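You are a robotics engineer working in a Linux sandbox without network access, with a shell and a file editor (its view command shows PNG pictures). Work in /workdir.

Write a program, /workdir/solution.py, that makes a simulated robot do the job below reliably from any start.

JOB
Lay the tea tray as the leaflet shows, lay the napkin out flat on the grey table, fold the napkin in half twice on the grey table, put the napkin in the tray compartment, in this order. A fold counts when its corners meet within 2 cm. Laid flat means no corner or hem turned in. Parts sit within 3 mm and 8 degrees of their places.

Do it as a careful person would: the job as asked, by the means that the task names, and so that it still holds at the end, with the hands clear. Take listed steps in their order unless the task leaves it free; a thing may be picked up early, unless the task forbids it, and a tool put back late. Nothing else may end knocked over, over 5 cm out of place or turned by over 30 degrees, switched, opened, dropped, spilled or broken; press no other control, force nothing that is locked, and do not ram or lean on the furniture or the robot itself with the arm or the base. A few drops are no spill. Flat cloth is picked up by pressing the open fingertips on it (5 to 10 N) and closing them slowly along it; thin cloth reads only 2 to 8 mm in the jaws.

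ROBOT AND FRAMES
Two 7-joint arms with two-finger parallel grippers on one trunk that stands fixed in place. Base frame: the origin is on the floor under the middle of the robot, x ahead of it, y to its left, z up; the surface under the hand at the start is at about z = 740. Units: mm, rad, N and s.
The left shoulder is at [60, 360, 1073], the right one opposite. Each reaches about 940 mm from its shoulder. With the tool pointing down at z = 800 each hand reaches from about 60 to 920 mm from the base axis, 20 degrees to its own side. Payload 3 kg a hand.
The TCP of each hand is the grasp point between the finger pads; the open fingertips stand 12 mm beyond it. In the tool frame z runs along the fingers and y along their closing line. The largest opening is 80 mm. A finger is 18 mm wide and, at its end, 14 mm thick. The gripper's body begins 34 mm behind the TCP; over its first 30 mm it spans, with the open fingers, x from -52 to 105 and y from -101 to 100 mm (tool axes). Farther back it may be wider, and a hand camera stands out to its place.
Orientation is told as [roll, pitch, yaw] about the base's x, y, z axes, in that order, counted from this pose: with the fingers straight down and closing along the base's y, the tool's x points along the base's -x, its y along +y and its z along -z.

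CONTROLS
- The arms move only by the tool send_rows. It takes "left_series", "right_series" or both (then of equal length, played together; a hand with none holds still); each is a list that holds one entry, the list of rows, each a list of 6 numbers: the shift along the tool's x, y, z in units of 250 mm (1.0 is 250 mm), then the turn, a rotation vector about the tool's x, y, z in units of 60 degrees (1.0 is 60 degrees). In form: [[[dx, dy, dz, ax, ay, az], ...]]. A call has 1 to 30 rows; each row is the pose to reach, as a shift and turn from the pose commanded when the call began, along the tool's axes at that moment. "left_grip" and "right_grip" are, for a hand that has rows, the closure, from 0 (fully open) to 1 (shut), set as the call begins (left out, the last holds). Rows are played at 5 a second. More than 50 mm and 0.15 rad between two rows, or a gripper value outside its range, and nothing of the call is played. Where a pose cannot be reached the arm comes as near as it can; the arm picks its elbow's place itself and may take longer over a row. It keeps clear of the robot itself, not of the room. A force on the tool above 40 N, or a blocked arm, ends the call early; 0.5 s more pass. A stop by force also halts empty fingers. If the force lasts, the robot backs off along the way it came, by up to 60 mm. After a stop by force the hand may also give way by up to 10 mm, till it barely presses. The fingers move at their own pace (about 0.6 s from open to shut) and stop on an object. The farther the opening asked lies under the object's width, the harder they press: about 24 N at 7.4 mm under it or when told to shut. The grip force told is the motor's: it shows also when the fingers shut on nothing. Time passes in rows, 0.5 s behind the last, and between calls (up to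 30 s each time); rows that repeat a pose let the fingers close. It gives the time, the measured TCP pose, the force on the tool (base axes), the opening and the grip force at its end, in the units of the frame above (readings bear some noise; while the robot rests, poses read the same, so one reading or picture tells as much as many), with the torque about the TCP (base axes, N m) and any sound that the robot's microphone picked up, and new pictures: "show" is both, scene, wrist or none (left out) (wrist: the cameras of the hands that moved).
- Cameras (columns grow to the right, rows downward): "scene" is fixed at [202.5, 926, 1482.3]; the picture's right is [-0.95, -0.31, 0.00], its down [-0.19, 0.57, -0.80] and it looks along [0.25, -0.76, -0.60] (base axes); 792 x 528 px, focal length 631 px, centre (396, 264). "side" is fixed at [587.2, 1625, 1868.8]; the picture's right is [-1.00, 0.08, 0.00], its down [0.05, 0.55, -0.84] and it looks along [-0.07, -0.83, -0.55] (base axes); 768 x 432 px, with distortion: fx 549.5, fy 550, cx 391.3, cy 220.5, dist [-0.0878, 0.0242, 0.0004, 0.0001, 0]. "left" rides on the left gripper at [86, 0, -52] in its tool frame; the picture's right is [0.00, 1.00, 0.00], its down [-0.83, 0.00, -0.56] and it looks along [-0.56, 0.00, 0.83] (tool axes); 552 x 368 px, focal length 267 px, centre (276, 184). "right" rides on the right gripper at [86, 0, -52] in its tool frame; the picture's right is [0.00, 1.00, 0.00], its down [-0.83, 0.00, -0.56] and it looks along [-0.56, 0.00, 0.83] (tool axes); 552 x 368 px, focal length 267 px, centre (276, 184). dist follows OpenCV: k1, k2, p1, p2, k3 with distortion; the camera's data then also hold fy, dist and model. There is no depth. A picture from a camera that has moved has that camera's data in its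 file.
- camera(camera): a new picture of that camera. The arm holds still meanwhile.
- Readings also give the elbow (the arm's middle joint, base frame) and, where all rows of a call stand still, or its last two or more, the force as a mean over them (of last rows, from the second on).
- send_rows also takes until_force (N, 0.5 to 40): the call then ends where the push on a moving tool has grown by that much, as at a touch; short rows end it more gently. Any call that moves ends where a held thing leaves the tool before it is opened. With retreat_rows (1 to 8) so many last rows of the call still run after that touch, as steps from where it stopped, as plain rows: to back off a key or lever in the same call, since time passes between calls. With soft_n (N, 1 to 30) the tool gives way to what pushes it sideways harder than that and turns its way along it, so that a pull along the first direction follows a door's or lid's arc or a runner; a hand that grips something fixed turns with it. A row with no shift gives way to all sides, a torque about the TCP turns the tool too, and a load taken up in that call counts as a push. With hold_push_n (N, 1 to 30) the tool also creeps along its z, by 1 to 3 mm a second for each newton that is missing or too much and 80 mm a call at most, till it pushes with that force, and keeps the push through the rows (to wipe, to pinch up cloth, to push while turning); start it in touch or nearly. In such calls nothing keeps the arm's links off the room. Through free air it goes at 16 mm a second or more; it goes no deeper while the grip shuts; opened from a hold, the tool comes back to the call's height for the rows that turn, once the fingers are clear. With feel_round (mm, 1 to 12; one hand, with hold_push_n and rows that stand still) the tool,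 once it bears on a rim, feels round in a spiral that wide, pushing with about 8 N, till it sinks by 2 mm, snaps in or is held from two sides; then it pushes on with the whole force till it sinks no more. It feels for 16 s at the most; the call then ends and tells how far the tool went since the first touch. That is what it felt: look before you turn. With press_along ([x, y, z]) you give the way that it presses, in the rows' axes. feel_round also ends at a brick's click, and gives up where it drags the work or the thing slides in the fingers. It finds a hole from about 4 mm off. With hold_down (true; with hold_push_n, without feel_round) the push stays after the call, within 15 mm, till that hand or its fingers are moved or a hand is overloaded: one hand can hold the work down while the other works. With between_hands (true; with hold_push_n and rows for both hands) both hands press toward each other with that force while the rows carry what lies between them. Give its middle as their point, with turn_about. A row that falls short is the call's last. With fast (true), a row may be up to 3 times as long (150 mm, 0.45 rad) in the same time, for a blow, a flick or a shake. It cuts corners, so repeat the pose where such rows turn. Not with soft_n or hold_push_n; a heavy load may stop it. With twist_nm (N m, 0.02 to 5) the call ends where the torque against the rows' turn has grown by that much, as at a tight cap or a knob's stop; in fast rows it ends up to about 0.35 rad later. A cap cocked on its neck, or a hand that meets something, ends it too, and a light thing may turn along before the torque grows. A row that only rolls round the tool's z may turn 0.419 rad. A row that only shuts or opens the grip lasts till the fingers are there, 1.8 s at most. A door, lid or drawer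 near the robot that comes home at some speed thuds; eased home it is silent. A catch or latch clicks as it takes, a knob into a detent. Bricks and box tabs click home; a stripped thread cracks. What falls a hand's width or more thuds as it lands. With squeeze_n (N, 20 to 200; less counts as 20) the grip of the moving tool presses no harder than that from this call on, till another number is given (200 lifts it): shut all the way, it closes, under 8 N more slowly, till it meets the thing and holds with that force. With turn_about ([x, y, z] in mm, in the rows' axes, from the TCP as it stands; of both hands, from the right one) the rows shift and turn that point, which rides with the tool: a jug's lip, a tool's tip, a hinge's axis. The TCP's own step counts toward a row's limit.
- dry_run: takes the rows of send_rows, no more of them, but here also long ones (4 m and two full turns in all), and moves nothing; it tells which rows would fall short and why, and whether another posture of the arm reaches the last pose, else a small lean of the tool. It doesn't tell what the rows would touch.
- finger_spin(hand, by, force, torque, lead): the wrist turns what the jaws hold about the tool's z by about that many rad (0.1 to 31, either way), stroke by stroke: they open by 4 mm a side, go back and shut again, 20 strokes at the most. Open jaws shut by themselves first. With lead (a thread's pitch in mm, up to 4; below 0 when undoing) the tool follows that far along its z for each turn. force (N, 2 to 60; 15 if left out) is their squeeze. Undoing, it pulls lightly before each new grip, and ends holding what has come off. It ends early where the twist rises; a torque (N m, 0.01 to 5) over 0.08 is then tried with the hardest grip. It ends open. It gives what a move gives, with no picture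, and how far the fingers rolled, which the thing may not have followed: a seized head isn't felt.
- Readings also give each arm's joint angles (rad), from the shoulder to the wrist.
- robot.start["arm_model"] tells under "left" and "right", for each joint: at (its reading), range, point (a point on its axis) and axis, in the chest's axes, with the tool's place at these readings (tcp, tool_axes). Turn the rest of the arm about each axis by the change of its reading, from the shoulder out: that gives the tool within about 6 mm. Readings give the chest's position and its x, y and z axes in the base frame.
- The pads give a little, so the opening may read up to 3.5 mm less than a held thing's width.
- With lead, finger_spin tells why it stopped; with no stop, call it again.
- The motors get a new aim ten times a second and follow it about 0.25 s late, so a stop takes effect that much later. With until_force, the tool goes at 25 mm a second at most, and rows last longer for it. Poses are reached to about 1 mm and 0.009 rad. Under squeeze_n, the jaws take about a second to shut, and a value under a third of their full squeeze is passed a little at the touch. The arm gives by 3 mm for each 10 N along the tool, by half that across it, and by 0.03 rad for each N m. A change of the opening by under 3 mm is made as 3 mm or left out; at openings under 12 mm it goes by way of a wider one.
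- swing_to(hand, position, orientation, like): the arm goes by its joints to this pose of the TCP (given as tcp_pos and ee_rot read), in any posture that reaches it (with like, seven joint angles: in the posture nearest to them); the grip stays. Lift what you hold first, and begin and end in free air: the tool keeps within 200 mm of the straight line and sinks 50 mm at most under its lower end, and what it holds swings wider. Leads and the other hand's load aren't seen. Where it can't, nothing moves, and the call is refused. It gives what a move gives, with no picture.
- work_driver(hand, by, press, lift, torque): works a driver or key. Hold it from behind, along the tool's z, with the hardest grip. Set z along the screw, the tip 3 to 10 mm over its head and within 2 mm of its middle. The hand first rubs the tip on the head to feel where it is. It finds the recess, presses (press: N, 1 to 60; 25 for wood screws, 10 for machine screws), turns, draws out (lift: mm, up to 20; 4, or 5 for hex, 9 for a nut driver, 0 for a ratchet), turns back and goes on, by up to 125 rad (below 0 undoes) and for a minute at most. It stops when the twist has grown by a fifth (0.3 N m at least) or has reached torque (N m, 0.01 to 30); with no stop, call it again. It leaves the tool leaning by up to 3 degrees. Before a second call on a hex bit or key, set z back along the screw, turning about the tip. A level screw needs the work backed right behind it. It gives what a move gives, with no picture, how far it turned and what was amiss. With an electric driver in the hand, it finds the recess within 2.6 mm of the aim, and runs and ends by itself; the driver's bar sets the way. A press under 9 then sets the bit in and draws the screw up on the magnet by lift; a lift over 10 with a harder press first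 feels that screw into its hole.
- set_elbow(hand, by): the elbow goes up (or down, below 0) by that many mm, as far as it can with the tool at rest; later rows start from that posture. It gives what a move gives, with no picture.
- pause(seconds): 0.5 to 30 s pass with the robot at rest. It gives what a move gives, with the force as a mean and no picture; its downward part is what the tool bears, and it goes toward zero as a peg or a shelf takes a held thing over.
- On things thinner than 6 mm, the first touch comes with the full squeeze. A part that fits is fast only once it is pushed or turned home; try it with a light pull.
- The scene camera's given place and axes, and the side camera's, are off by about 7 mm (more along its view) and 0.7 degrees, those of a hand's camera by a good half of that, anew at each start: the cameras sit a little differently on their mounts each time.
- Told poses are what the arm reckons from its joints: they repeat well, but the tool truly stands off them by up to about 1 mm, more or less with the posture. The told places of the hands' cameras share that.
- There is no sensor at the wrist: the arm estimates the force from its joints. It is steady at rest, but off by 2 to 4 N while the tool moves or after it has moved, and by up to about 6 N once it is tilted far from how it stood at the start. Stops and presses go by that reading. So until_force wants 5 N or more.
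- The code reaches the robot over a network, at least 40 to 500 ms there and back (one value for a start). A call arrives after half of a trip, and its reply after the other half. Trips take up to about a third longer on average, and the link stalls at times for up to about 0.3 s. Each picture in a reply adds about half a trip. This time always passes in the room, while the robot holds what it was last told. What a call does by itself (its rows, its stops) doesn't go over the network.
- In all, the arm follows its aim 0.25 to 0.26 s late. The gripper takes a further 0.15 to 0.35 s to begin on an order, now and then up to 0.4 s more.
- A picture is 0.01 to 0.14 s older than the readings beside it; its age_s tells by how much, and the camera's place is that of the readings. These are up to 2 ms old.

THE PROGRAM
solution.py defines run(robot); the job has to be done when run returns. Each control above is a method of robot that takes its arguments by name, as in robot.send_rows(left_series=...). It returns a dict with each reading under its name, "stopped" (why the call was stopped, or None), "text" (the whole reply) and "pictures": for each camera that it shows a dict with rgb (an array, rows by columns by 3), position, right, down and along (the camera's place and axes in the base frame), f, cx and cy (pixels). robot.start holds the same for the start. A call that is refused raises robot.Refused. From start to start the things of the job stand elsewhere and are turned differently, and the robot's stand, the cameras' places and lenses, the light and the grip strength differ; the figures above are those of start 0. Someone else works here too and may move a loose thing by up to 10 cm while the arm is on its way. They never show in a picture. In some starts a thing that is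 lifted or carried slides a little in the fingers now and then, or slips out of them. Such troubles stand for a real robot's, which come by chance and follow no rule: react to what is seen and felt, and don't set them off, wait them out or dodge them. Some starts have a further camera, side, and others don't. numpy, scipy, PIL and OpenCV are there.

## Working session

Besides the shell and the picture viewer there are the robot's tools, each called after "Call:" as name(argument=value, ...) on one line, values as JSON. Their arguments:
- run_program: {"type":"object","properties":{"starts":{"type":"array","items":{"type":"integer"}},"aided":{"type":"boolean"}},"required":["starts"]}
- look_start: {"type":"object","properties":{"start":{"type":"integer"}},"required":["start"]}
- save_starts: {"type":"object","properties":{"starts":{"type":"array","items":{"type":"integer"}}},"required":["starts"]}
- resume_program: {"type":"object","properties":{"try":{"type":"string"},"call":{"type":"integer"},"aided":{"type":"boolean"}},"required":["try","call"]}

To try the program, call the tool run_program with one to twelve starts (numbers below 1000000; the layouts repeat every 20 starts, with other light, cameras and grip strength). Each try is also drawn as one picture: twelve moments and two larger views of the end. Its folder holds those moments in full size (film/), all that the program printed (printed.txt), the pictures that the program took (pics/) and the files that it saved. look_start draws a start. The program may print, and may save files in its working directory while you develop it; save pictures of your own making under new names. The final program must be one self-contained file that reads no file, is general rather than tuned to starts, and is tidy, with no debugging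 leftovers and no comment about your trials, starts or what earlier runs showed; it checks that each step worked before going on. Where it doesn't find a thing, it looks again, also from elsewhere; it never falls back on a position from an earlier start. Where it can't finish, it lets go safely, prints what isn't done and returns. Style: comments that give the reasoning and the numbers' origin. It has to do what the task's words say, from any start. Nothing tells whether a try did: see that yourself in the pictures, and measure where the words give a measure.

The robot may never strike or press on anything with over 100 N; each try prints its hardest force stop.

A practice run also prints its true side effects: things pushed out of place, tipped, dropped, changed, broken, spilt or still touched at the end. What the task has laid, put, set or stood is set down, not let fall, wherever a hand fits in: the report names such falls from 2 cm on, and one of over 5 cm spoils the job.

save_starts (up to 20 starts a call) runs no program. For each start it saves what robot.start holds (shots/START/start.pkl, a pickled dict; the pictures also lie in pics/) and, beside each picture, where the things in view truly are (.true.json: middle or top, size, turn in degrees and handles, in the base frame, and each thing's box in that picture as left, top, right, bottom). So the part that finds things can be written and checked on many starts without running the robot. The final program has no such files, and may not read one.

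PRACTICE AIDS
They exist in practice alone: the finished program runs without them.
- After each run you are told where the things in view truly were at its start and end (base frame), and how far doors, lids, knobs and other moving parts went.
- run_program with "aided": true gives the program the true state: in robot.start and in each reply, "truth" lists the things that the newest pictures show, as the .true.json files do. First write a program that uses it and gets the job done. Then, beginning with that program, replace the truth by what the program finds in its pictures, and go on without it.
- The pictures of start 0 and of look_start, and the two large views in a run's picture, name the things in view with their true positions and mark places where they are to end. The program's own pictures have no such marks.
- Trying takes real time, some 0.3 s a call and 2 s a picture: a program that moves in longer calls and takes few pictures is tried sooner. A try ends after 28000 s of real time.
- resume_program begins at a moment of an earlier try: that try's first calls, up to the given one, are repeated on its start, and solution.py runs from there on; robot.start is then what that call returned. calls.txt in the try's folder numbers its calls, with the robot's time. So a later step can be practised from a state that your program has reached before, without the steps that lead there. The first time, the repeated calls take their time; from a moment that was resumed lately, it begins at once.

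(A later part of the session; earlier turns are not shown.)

```bash
cd /workdir; ls; wc -l src/*.py; cat src/cloth.py
```

```text
__pycache__
bad.sh
build.sh
cam.py
ds.py
ed.py
lg.sh
lib.py
mock.py
mont.py
multi.py
pics
runs
shots
show.py
shown.py
solution.py
src
start0
tops.py
truth.json
truth.py
v
x.sh
zoom.py
  284 src/cloth.py
  100 src/cloth_eye.py
  213 src/core.py
   58 src/dev.py
   10 src/job.py
  259 src/parts.py
  281 src/room.py
  324 src/see.py
  235 src/things.py
   23 src/x0.py
   84 src/x1.py
   31 src/xl.py
 1902 total


# ---------------------------------------------------------------- handling the napkin

# What a hand is to do on the table: touch `spot` with one of `yaws`, then go through `offsets` while it turns by `twist`.
Task = namedtuple("Task", "spot yaws offsets twist")
PINCH_OPENING = 44.0
ANY_YAW = np.radians(np.arange(0, 360, 30))
PUSH = 8.0  # the task gives 5 to 10 N
PRESS_FROM = 345.0  # nearer to its shoulder than this an arm is so stiff that a pressing hand bounces


def touching(spot, yaw, lean):
    """The tool's pose at which the fingertips just touch cloth on the table at `spot`."""
    R = attitude(yaw, lean)
    return drawn_back(Pose(at(spot, TABLE + 1.6 + 9 * abs(R[2, 0])), R), TIP)


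def stroke(spot, shift, yaws=ANY_YAW, twist=0.0, height=0.0):
    return Task(spot, yaws, at(np.linspace(0 * shift, shift, 4), height), twist)


def facing(way):
    """The two yaws at which the fingers close across `way`."""
    return bearing(way) + vec(0, np.pi)


class Cloth:
    def __init__(self, room):
        self.room = room
        self.place = None
        self.last = ''

    def choose_place(self, with_board=True):
        """The middle of a clear square for the napkin, well away from the shoulders, and the room round it."""
        room, middles = self.room, self.room.chart.points[::2, ::2].reshape(-1, 2)
        hems = middles[:, None] + np.vstack([np.linspace(*ends, 22) for _, _, ends in sides(vec(1, 1) * NAPKIN / 2)])[:, :2]
        things = [(room.tray, TRAY_HALF), (room.leaflet, LEAFLET_HALF)] + with_board * [(room.board, BOARD_HALF)]
        margin = np.min([outside(*thing, hems) for thing in things] + [-outside(room.table, TABLE_HALF, hems)], (0, 2))
        reach = norm(hems[:, :, None] - vec(*SHOULDER.values())[:, :2])
        best = np.argmax(np.minimum(margin, 25) + 0.1 * np.minimum(margin, 50) - 0.02 * reach.max((1, 2))
                         + 0.2 * np.minimum(reach.min((1, 2)), PRESS_FROM) - np.maximum(abs(middles[:, 1]), 250))
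        return middles[best], margin[best]

    def look(self):
        """The napkin from four places: what stands up hides something else from each."""
        room, views = self.room, []
        for x in (self.place[0] - 180, min(self.place[0] + 50, 560)):
            ahead = self.place[0] + 40 - x  # aimed beyond the middle, which puts the fingers beyond the far hem
            poses = {hand: eye_pose(at(self.place + vec(40, 175 * SIDE[hand]), TABLE), np.hypot(ahead, 370), tilt=np.arctan2(ahead, 370))
                     for hand in HANDS}
            room.move({hand: [pose, pose] for hand, pose in poses.items()}) if views else self.go(poses, 80)
            views += [room.look(hand) for hand in HANDS]
        return Sheet(views, self.place)

    def go(self, goals, opening):
        """Both hands through free air, in the order that keeps the arms farthest apart; one may have to step aside first."""
        room = self.room
        goals = {hand: goals.get(hand, LOOKOUT[hand]) for hand in HANDS}

        def crowding(legs):
            poses, total = {hand: room.pose(hand) for hand in HANDS}, 0
            for hand, goal in legs:
                for poses[hand] in between(hand, poses[hand], goal, (0.2, 0.4, 0.6, 0.8)):
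                    total += 10 + max(100 - arm_gap(poses, 80), 0) ** 2
                poses[hand] = goal
            return total

        plans = [[*aside, (hand, goals[hand]), (other, goals[other])]
                 for hand, other in OTHER.items() for aside in ([], [(other, LOOKOUT[other])])]
        for hand, goal in min(plans, key=crowding):
            room.go(hand, goal, opening=opening)

    def postures(self, hand, task, opening):
        """The ways in which a hand can do a task, each with its merit: upright and at ease is best."""
        obstacles = self.room.obstacles(but="napkin")
        if any(norm(task.spot + offset[:2] - SHOULDER[hand][:2]) < PRESS_FROM for offset in task.offsets if offset[2] == 0):
            return
        for yaw, pitch in itertools.product(task.yaws, (0, 0.25, -0.25, 0.5, -0.5)):
            path = [shifted(touching(task.spot, angle, pitch * heading(angle)), offset)
                    for offset, angle in zip(task.offsets, np.linspace(yaw, yaw + task.twist, len(task.offsets)))]
            ease = min(comfort(hand, pose) for pose in path + [shifted(path[k], 137 * UP) for k in (0, -1)])
            if ease > 0 and (room := min(clearance(pose, opening, obstacles) for pose in path)) > 6:
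                yield min(ease, 0.7) + min(room, 20) / 20 - 2 * abs(pitch) - 0.05 * yaw_and_lean(hand, path[1])[2], path

    def stance(self, tasks, opening):
        """For one or two tasks, the hands that do them and their paths; None if the arms cannot."""
        plans = []
        for hands in itertools.permutations(HANDS, len(tasks)):
            options = [list(self.postures(hand, task, opening)) for hand, task in zip(hands, tasks)]
            if len(tasks) == 1:
                plans += [(merit, {hands[0]: path}) for merit, path in options[0]]
            elif all(options):
                # Camera and wrist turn away from the other hand, by more and more till the arms are clear.
                aways = [at(unit(way * unit(tasks[0].spot - tasks[1].spot) + vec(0, 0.7 * SIDE[hand])), 0) for hand, way in zip(hands, (1, -1))]
                for urges in itertools.product((0.2, 3, 12), repeat=2):
                    chosen = [max(own, key=lambda option: option[0] + away @ option[1][1].R @ vec(0.2, 0, -urge))
                              for own, away, urge in zip(options, aways, urges)]
                    paths = {hand: path for hand, (_, path) in zip(hands, chosen)}
                    gap = min(arm_gap(dict(zip(hands, poses)), opening) for poses in zip(*paths.values()))
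                    if gap > 25:
                        plans.append((sum(map(first, chosen)) + min(gap, 60) / 30, paths))
        return best_of(plans) if plans else None

    def approach(self, paths, opening):
        """To 4 mm above the start of the paths; the fingers get a second to set themselves."""
        self.go({hand: shifted(path[0], 85 * UP) for hand, path in paths.items()}, None)
        if not self.room.move({hand: [shifted(path[0], z * UP) for z in (85, 85, 85, 25, 4)] for hand, path in paths.items()}, opening=opening):
            raise Failed("the hands do not get down to the napkin")

    def press(self, paths, opening, push):
        room = self.room
        self.approach(paths, opening)
        room.move({hand: shifted(path[0], -2 * UP) for hand, path in paths.items()}, step=2)
        if max(room.force(hand)[2] for hand in paths) > 25:  # 2 mm into the table make 6 N
            raise Failed("something is in the way of the hand")
        for _ in range(3):
            room.rest(paths, 3, hold_push_n=push)
            if all(room.force(hand)[2] > push - 2.5 for hand in paths):
                break

    def pinch(self, paths, opening):
        self.press(paths, opening, PUSH)
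        self.room.rest(paths, 2, opening=0, hold_push_n=PUSH)

    def rise(self, hands):
        room = self.room
        room.move({hand: [shifted(room.pose(hand), z * UP) for z in (1, 2, 3, 4, 6, 15, 45, 90)] for hand in hands})

    # ------------------------------------------------------------ laying it flat

    def slide(self, goals, step):
        """Slides the cloth under the fingertips, which grip it far better than the table does."""
        room = self.room
        room.move({hand: Pose(at(goal.p, room.pose(hand).p[2]), goal.R) for hand, goal in goals.items()}, step, hold_push_n=6)

    def drag(self, paths, opening):
        self.press(paths, opening, 6)
        self.slide({hand: path[-1] for hand, path in paths.items()}, 12)

    def scrape(self, paths, opening):
        """Over the table's edge, where a flap drops from under the cloth, and part of the way back, which opens it."""
        self.drag(paths, opening)
        self.room.rest(paths, 4, hold_push_n=6)
        dbg(pic(self.room, next(iter(paths)), 'over', 1))
        self.slide({hand: shifted(path[-1], vec(40, 0, 0)) for hand, path in paths.items()}, 6)

    def skim(self, paths, opening):
        """Strokes outward just above the cloth, which catches only what stands up from it."""
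        self.approach(paths, opening)
        self.room.move({hand: [path[0], path[0], path[-1]] for hand, path in paths.items()}, step=6)

    def tweak(self, paths, opening):
        """Pinches up a ridge across a fold, which makes a small flap spring out, and spreads the ridge again."""
        self.pinch(paths, opening)
        self.room.move({hand: [shifted(path[0], z * UP) for z in (25, 25, 4, 1, -1)] for hand, path in paths.items()}, step=10)
        self.room.rest(paths, 3, opening=opening)

    def pulls(self, sheet):
        """Ways to pull one or two corners toward their places: see spread()."""
        tips, inward, sure = map(np.array, zip(*sheet.handles))
        wanted = self.place + DIAGONALS * NAPKIN / 2 - tips
        # A corner is pulled outward, to within 50 degrees: dragged more sideways, it goes under the rest.
        outward = bearing(tips - sheet.middle)
        ways = heading(outward + np.clip(wrap(bearing(wanted) - outward), -0.9, 0.9))
        buried = sure * np.maximum(165 - norm(tips - sheet.middle), 0)  # close to the heap, it would be covered next
        steps = ways * np.clip(np.sum(wanted * ways, 1), buried, 100)[:, None]
        for which in [*itertools.combinations(range(4), 1), *itertools.combinations(range(4), 2)]:
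            which = list(which)
            for share in (1, 0.5):
                shifts, gain = np.zeros((4, 2)), 0
                shifts[which] = share * steps[which]
                if len(which) == 2:
                    (a, b), (new_a, new_b) = tips[which], (tips + shifts)[which]
                    now, then, along = norm(b - a), norm(new_b - new_a), unit(new_b - new_a)
                    # Less cloth lies between corners that are only folds, and a taut diagonal draws up a ridge.
                    doubt = np.sum(1 - sure[which])
                    full = NAPKIN * 2 ** 0.5 - 10 - 35 * doubt if which[1] - which[0] == 2 else NAPKIN + 6 - 20 * doubt
                    span = min(max(then, now + 30), now + 150, max(full, now))
                    slack = abs(span - then) / 2
                    slide = np.clip((wanted - shifts)[which].mean(0) @ along, -slack, slack)
                    shifts[which] += along * (slide + vec(-0.5, 0.5) * (span - then))[:, None]
                    gain = span - now
                gain += 0.3 * np.sum(norm(wanted) - norm(wanted - shifts)) + 5 * share * buried[which].sum()
                new = tips + shifts
                twists = wrap(bearing(unit(np.roll(new, 1, 0) - new) + unit(np.roll(new, -1, 0) - new)) - bearing(inward))
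                twists = np.clip(twists, -norm(shifts) / 70, norm(shifts) / 70)
                yield gain, self.drag, tuple(which), [stroke(sheet.foothold(tips[k]), shifts[k], twist=twists[k]) for k in which], 0

    def remedies(self, sheet, flaws):
        """Ways to mend the worst flaw of each corner and side: see spread().

        Pictures hardly tell a pleat from a flap on top or one beneath, so the remedies for all three take turns.
        """
        table = self.room.table
        for part in range(8):
            own = [flaw for flaw in flaws if round(bearing(flaw.spot - sheet.middle) / (np.pi / 4)) % 8 == part]
            if not own:
                continue
            _, width, spot, outward = max(own, key=lambda flaw: flaw.width)
            if width > 5:
                ends = spot, spot - (NAPKIN - width) * outward
                yield 10 + width, self.drag, part % 4, [
                    stroke(sheet.foothold(end), way * outward * min(width / 2 + 5, 25)) for end, way in zip(ends, (1, -1))], 0
            hem, _, spot, outward = max(own, key=first)
            if hem <= 7:
                continue
            yield 15 + hem / 2, self.skim, part, [stroke(sheet.foothold(spot - 40 * outward), 70 * outward, facing(outward), height=3)], 0
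            way = unit(spot - sheet.middle)
            yield 8 + hem / 2, self.tweak, part, [stroke(sheet.foothold(spot, 28), 0 * way, facing(way))], PINCH_OPENING
            if way[0] < -0.55:
                grip = vec(spot[0] + 65, 0.3 * spot[1] + 0.7 * sheet.middle[1])
                to_edge = local(table, at(grip, TABLE))[0] + TABLE_HALF[0]
                yield 25 + hem / 2, self.scrape, part, [stroke(grip, vec(15 - to_edge, 0), facing(vec(1, 0)))], 80

    def spread(self):
        """Does the most promising thing, looks again, and so on till the napkin lies flat in its place.

        A choice is: its gain (about the mm of cloth it may win), its action, what it is aimed at, its tasks and the opening.
        """
        tried = Counter()
        for _ in range(18):
            sheet = see(self, self.last)
            flaws = list(sheet.flaws())
            dbg("FLAWS", [(int(f.hem), int(f.width), *f.spot.astype(int).tolist()) for f in sorted(flaws, key=lambda f: -max(f[:2]))[:12:4]], len(flaws))
            astray = self.place - sheet.middle
            if not flaws and sheet.spread > 0.98 and abs(astray).max() < 20:
                return sheet
            choices = list(self.pulls(sheet)) + (list(self.remedies(sheet, flaws)) if sheet.spread > 0.8 else [])
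            if sheet.spread > 0.8 and astray[0] > 60:
                grip = sheet.foothold(sheet.middle + vec(NAPKIN / 2, 0), 25)
                choices.append((3 * astray[0], self.drag, "back", [stroke(grip, astray, facing(vec(1, 0)))], 80))
            # What has not helped yields to the other choices for a while.
            for gain, action, aim, tasks, opening in sorted(choices, key=lambda choice: -choice[0] * 0.35 ** tried[choice[1:3]]):
                if paths := self.stance(tasks, opening):
                    break
                dbg("  nostance", action.__name__, aim, gain)
            else:
                break
            dbg("DO", action.__name__, aim, gain, list(paths), [(t.spot.round().tolist(), t.offsets[-1, :2].round().tolist()) for t in tasks], setattr(self, 'last', action.__name__[:3] + str(aim).replace(', ', '')))
            tried = Counter({key: count * (0.6 if key[0] == self.drag else 0.85) for key, count in tried.items()})
            tried[action, aim] += 1
            try:
                action(paths, opening)
            except Failed as failure:
                dbg("FAILED", failure)
            self.rise(paths)
        raise Failed("the napkin does not lie flat")

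    # ------------------------------------------------------------ folding

    def fold(self, sheet, side):
        """Lifts the cloth by the middles of the side after corner `side` and of the one opposite, and lays it down trailing."""
        room = self.room
        a, b, c, d = np.roll([corner.tip for corner in sheet.handles], -side, 0)
        spots = [sheet.foothold(middle, 13) for middle in ((a + b) / 2, (c + d) / 2)]
        line = unit(spots[1] - spots[0])
        lead = across(line)
        offsets = vec(*(at(ahead * lead, height) for ahead, height in ((0, 0), (0, 155), (-120, 155), (-50, 115), (78, 4))))
        paths = self.stance([Task(spot, facing(line), offsets, 0.0) for spot in spots], PINCH_OPENING)
        if not paths:
            raise Failed("the hands cannot get at the fold")
        self.pinch(paths, PINCH_OPENING)
        for again in range(2):
            room.move({hand: path[1:] for hand, path in paths.items()}, step=20)
            dbg(pic(room, LEFT, 'laid'), SPY.nap()[0, 0])
        room.rest(paths, 2, opening=40)
        self.rise(paths)

    def stow(self, sheet):
        room = self.room
        a, b, c, d = (corner.tip for corner in sheet.handles)
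        yaws = bearing(a + d - b - c) + np.arange(4) * np.pi / 2
        goal = apply(room.tray, COMPARTMENT) - at(sheet.middle, TABLE)
        offsets = vec(0 * UP, 170 * UP, at(goal, 170), at(goal, 60), goal) + 3 * UP
        twist = wrap(4 * (bearing(room.tray.R[:, 0]) - yaws[0])) / 4
        paths = self.stance([Task(sheet.middle, yaws, offsets, twist)], 80)
        self.pinch(paths, 80)
        room.move({hand: path[1:3] for hand, path in paths.items()}, step=25)
        dbg(pic(room, next(iter(paths)), 'carried'), SPY.nap()[0, 0], room.robot.camera(camera='scene') and '')
        room.move({hand: path[3:] for hand, path in paths.items()}, step=15)
        room.rest(paths, 3, hold_push_n=4)
        room.rest(paths, 3, opening=80)
        self.rise(paths)
```

```bash
cd /workdir; cat src/cloth_eye.py; cat src/xl.py; cat x.sh build.sh; cat /tmp/e1.py
```

```text
# ---------------------------------------------------------------- seeing the napkin

NAPKIN, PITCH = 315.0, 52.5  # length of its sides, and the distance between its pale stripes
Flaw = namedtuple("Flaw", "hem width spot outward")
DIAGONALS = vec([1, 1], [-1, 1], [-1, -1], [1, -1])  # far left, near left, near right, far right
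Corner = namedtuple("Corner", "tip inward sure")


def line_through(points):
    """A point and the direction of the best line through these points, and how far they stray from it."""
    middle = points.mean(0)
    _, spread, axes = np.linalg.svd(points - middle, full_matrices=False)
    return middle, axes[0] * np.sign(axes[0] @ (points[-1] - points[0])), spread[1] / np.sqrt(len(points))


class Sheet:
    """The napkin as it lies, from views on either side of it."""

    def __init__(self, views, middle):
        self.chart = chart = Chart(middle, vec(330, 380), 1.0)
        yellow = [chart.lay(view, view.colour("yellow"), TABLE + 1) for view in views]
        # What stands up shows at a different place in each view, so only what all of them show is under the cloth.
        mask = grown(grown(mean_seen(np.where(np.isnan(yellow), np.nan, np.greater(yellow, 0.5))) > 0.9, 7), -7)
        contours = cv2.findContours(mask.astype(np.uint8), cv2.RETR_EXTERNAL, cv2.CHAIN_APPROX_NONE)[0]
        contour = max(contours, key=cv2.contourArea)
        self.mask = cv2.drawContours(np.zeros(mask.shape, np.uint8), [contour], 0, 1, -1) > 0
        ring = ndimage.gaussian_filter1d(contour[:, 0, ::-1] * chart.cell + chart.origin, 1.5, axis=0, mode="wrap")
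        walked = np.cumsum(norm(ring - np.roll(ring, 1, 0)))
        self.outline = np.column_stack([np.interp(np.arange(1, walked[-1]), walked, column) for column in ring.T])  # anticlockwise, 1 mm apart
        self.spread = self.mask.sum() * (chart.cell / NAPKIN) ** 2
        self.middle = chart.points[self.mask].mean(0)
        self.views = views
        self.plain = [np.nanpercentile(chart.lay(view, view.saturation, TABLE + 1)[self.mask], 60) for view in views]
        self.depth = ndimage.distance_transform_edt(self.mask)
        self.handles = self.find_handles()

    def paleness(self, points, outward):
        """0 on plain yellow, 0.5 on a stripe and 1 on the table, in the two views taken farthest `outward`."""
        points = at(points, TABLE + 1)
        order = sorted(zip(self.views, self.plain), key=lambda pair: (
            pair[0].shows(points).mean() > 0.9, pair[0].camera.p[:2] @ outward), reverse=True)
        return np.array([np.clip(1 - sample(view.saturation, view.project(points)) / plain, 0, 1) for view, plain in order[:2]])

    def corner_at(self, index):
        """The corner that the outline makes here, and how sure it is that this is one of the napkin's own.

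        Those are square and plain, and along their hems the first stripe comes after a whole pitch.
        """
        tip = self.outline[index]
        ahead, back = (line_through(self.outline.take(index + way * np.arange(3, 18), 0, mode="wrap"))[1] for way in (1, -1))
        angle = (bearing(back) - bearing(ahead)) % (2 * np.pi)
        inward, striped, plain = heading(bearing(ahead) + angle / 2), [], []
        for way in (1, -1):
            start, along, stray = line_through(self.outline.take(index + way * np.arange(8, 48), 0, mode="wrap"))
            within, start = way * across(along), start + along * ((tip - start) @ along)
            hem = self.paleness(start + np.arange(9, 60)[:, None, None] * along + vec(9, 11, 13)[:, None] * within, -within).mean(-1).min(0)
            striped.append(np.clip((hem[36:].max() - hem[:29].max()) / 0.3, -1, 1) * np.clip(2.5 - stray, 0, 1))
            cell = self.paleness(start + box(range(9, 30, 2), range(9, 20, 2)) @ vec(along, within), -along - within)
            plain.append(np.clip(1.5 - cell.max(1).min() / 0.25, 0, 1))
        sure = np.max(np.multiply(striped, plain) * np.minimum(1 + np.flip(striped), 1)) * np.clip((2.35 - angle) / 0.45, 0, 1)
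        return Corner(tip, inward, max(sure, 0.6 * np.clip((1.45 - angle) / 0.3, 0, 1)))

    def corners(self):
        """Where the outline turns most sharply, anticlockwise."""
        ahead, back = (bearing(np.roll(self.outline, -14 * way, 0) - self.outline) for way in (1, -1))
        angles = (back - ahead) % (2 * np.pi)
        sharpest = angles == ndimage.minimum_filter1d(angles, 25, mode="wrap")
        return [self.corner_at(index) for index in np.flatnonzero(sharpest & (angles < 2.95))]

    def find_handles(self):
        """Four corners to spread it by, in the order of DIAGONALS: those that span most, by preference its own."""
        corners = self.corners()
        tips, _, sure = map(np.array, zip(*corners))
        fours = np.array(list(itertools.combinations(range(len(corners)), 4)))
        a, b, c, d = tips[fours.T]
        four = fours[np.argmax(np.sum(across(c - a) * (d - b), 1) * np.prod(1 + 0.6 * sure[fours], 1))]
        four = max((np.roll(four, k) for k in range(4)), key=lambda order: np.sum(tips[order] * DIAGONALS))
        return [corners[k] for k in four]

    def foothold(self, point, depth=12):
        """The nearest spot that is at least `depth` within the outline."""
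        spots = self.chart.points[self.depth > depth]
        return spots[norm(spots - point).argmin()]

    def flaws(self):
        """Places on the outline where cloth is missing: between the hem and its first stripe, or from the width."""
        tips, depths = [corner.tip for corner in self.handles], np.arange(-40, 400)
        for a, b in zip(tips, np.roll(tips, -1, 0)):
            along, within, steps = unit(b - a), across(unit(b - a)), np.arange(4, max(norm(b - a) - 3, 5), 3)
            strip = a + steps[:, None, None] * along + depths[:, None] * within
            cloth = self.chart.read(self.mask, strip) > 0.5
            pale = ndimage.uniform_filter(self.paleness(strip[:, :180], -within).mean(0), (7, 3), mode="nearest")
            edges = np.minimum(cloth.argmax(1), 110)
            hems = PITCH - 15 - vec(*(profile[edge + 15:edge + 64].argmax() for profile, edge in zip(pale, edges)))
            hems -= np.clip(np.percentile(hems, 30), -3, 3)  # the pattern is 2.5 mm off the napkin's middle
            widths = (NAPKIN - cloth.sum(1)) * (np.minimum(steps, steps[::-1]) > 25)
            yield from (Flaw(hem, width, points[edge], -within)
                        for hem, width, points, edge in zip(hems, widths, strip, edges) if hem > 7 or width > 9)

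import os,re,glob,json
START=int(os.getcwd().split('start')[-1]) if 'start' in os.getcwd() else 0
def setup(robot,parts=True):
    room=Room(robot)
    for f in sorted(glob.glob('/workdir/runs/*_start%d/out.txt'%START)):
        for l in open(f):
            if l.startswith('MOUNT'): room.mount[l.split()[1]]=vec(*re.search(r'\[(.*?)\]',l).group(1).split())/[1,1,1,57,57,57]
    if len(room.mount)<2: room.mount={}; room.survey()
    else:
        for h in HANDS: dbg('MOUNT',h,room.mount[h]*[1,1,1,57,57,57])
    T=json.load(open('/workdir/truth.json'))[str(START%20)]
    P=lambda n,dy=0:Pose(at(T[n].get('centre',T[n].get('top')),740),turn(np.radians(T[n]['yaw']+dy)*UP))
    room.table=P('grey table',-90); room.tray=P('tea tray'); room.leaflet=P('leaflet',90)
    if 'white parts board' in T: room.board=P('white parts board',90)
    if parts:
        for p in SEATS:
            if _NAMES[p.name] in T: room.parts[p]=shifted(P(_NAMES[p.name]),8*UP)
    room.napkin=vec(T['napkin']['centre']); c=Cloth(room)
    c.place,m=c.choose_place(); dbg('MID',c.place,m)
    return room,c
NS=[0]
def see(c,tag=''):
    SPY.tag='top%d %s'%(NS[0],tag); s=c.look(); SPY.tag=''; NS[0]+=1
    dbg('SEE',NS[0]-1,tag,'call',SPY.n,'spread',s.spread,[(k.tip.round().astype(int).tolist(),round(float(k.sure),2)) for k in s.handles]); s.true=SPY.nap()[:,:2]
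    return s
def pic(room,h,tag,k=None):
    SPY.tag=tag; room.robot.camera(camera=h); SPY.tag=''
    dbg('PIC',tag,'call',SPY.n,room.pose(h).p,'w',room.width(h),SPY.truth['napkin']['own_corners'][k] if k is not None else '')
def home(room):
    for h in HANDS: room.swing(h,LOOKOUT[h])
#!/bin/bash
# usage: x.sh < experiment ; builds solution.py from all modules + helpers + experiment + harness
cd /workdir; cat src/xl.py - > /tmp/exp.py; ./build.sh /tmp/exp.py
#!/bin/bash
# build.sh [jobfile] : dev build with harness
cd /workdir; F=""; for m in core see things room parts cloth_eye cloth; do [ -f src/$m.py ] && F="$F src/$m.py"; done
cat $F ${1:-src/job.py} src/dev.py > solution.py && python3 -m py_compile solution.py && wc -l solution.py
def run(robot):
    room,c=setup(robot); home(room)
    s=c.spread()
    c.fold(s,1); s=see(c,'fold1'); c.fold(s,2); s=see(c,'fold2'); c.stow(s)
    room.go(RIGHT,eye_pose(apply(room.tray,COMPARTMENT),300)); pic(room,RIGHT,'stowed'); SPY.nap()
```

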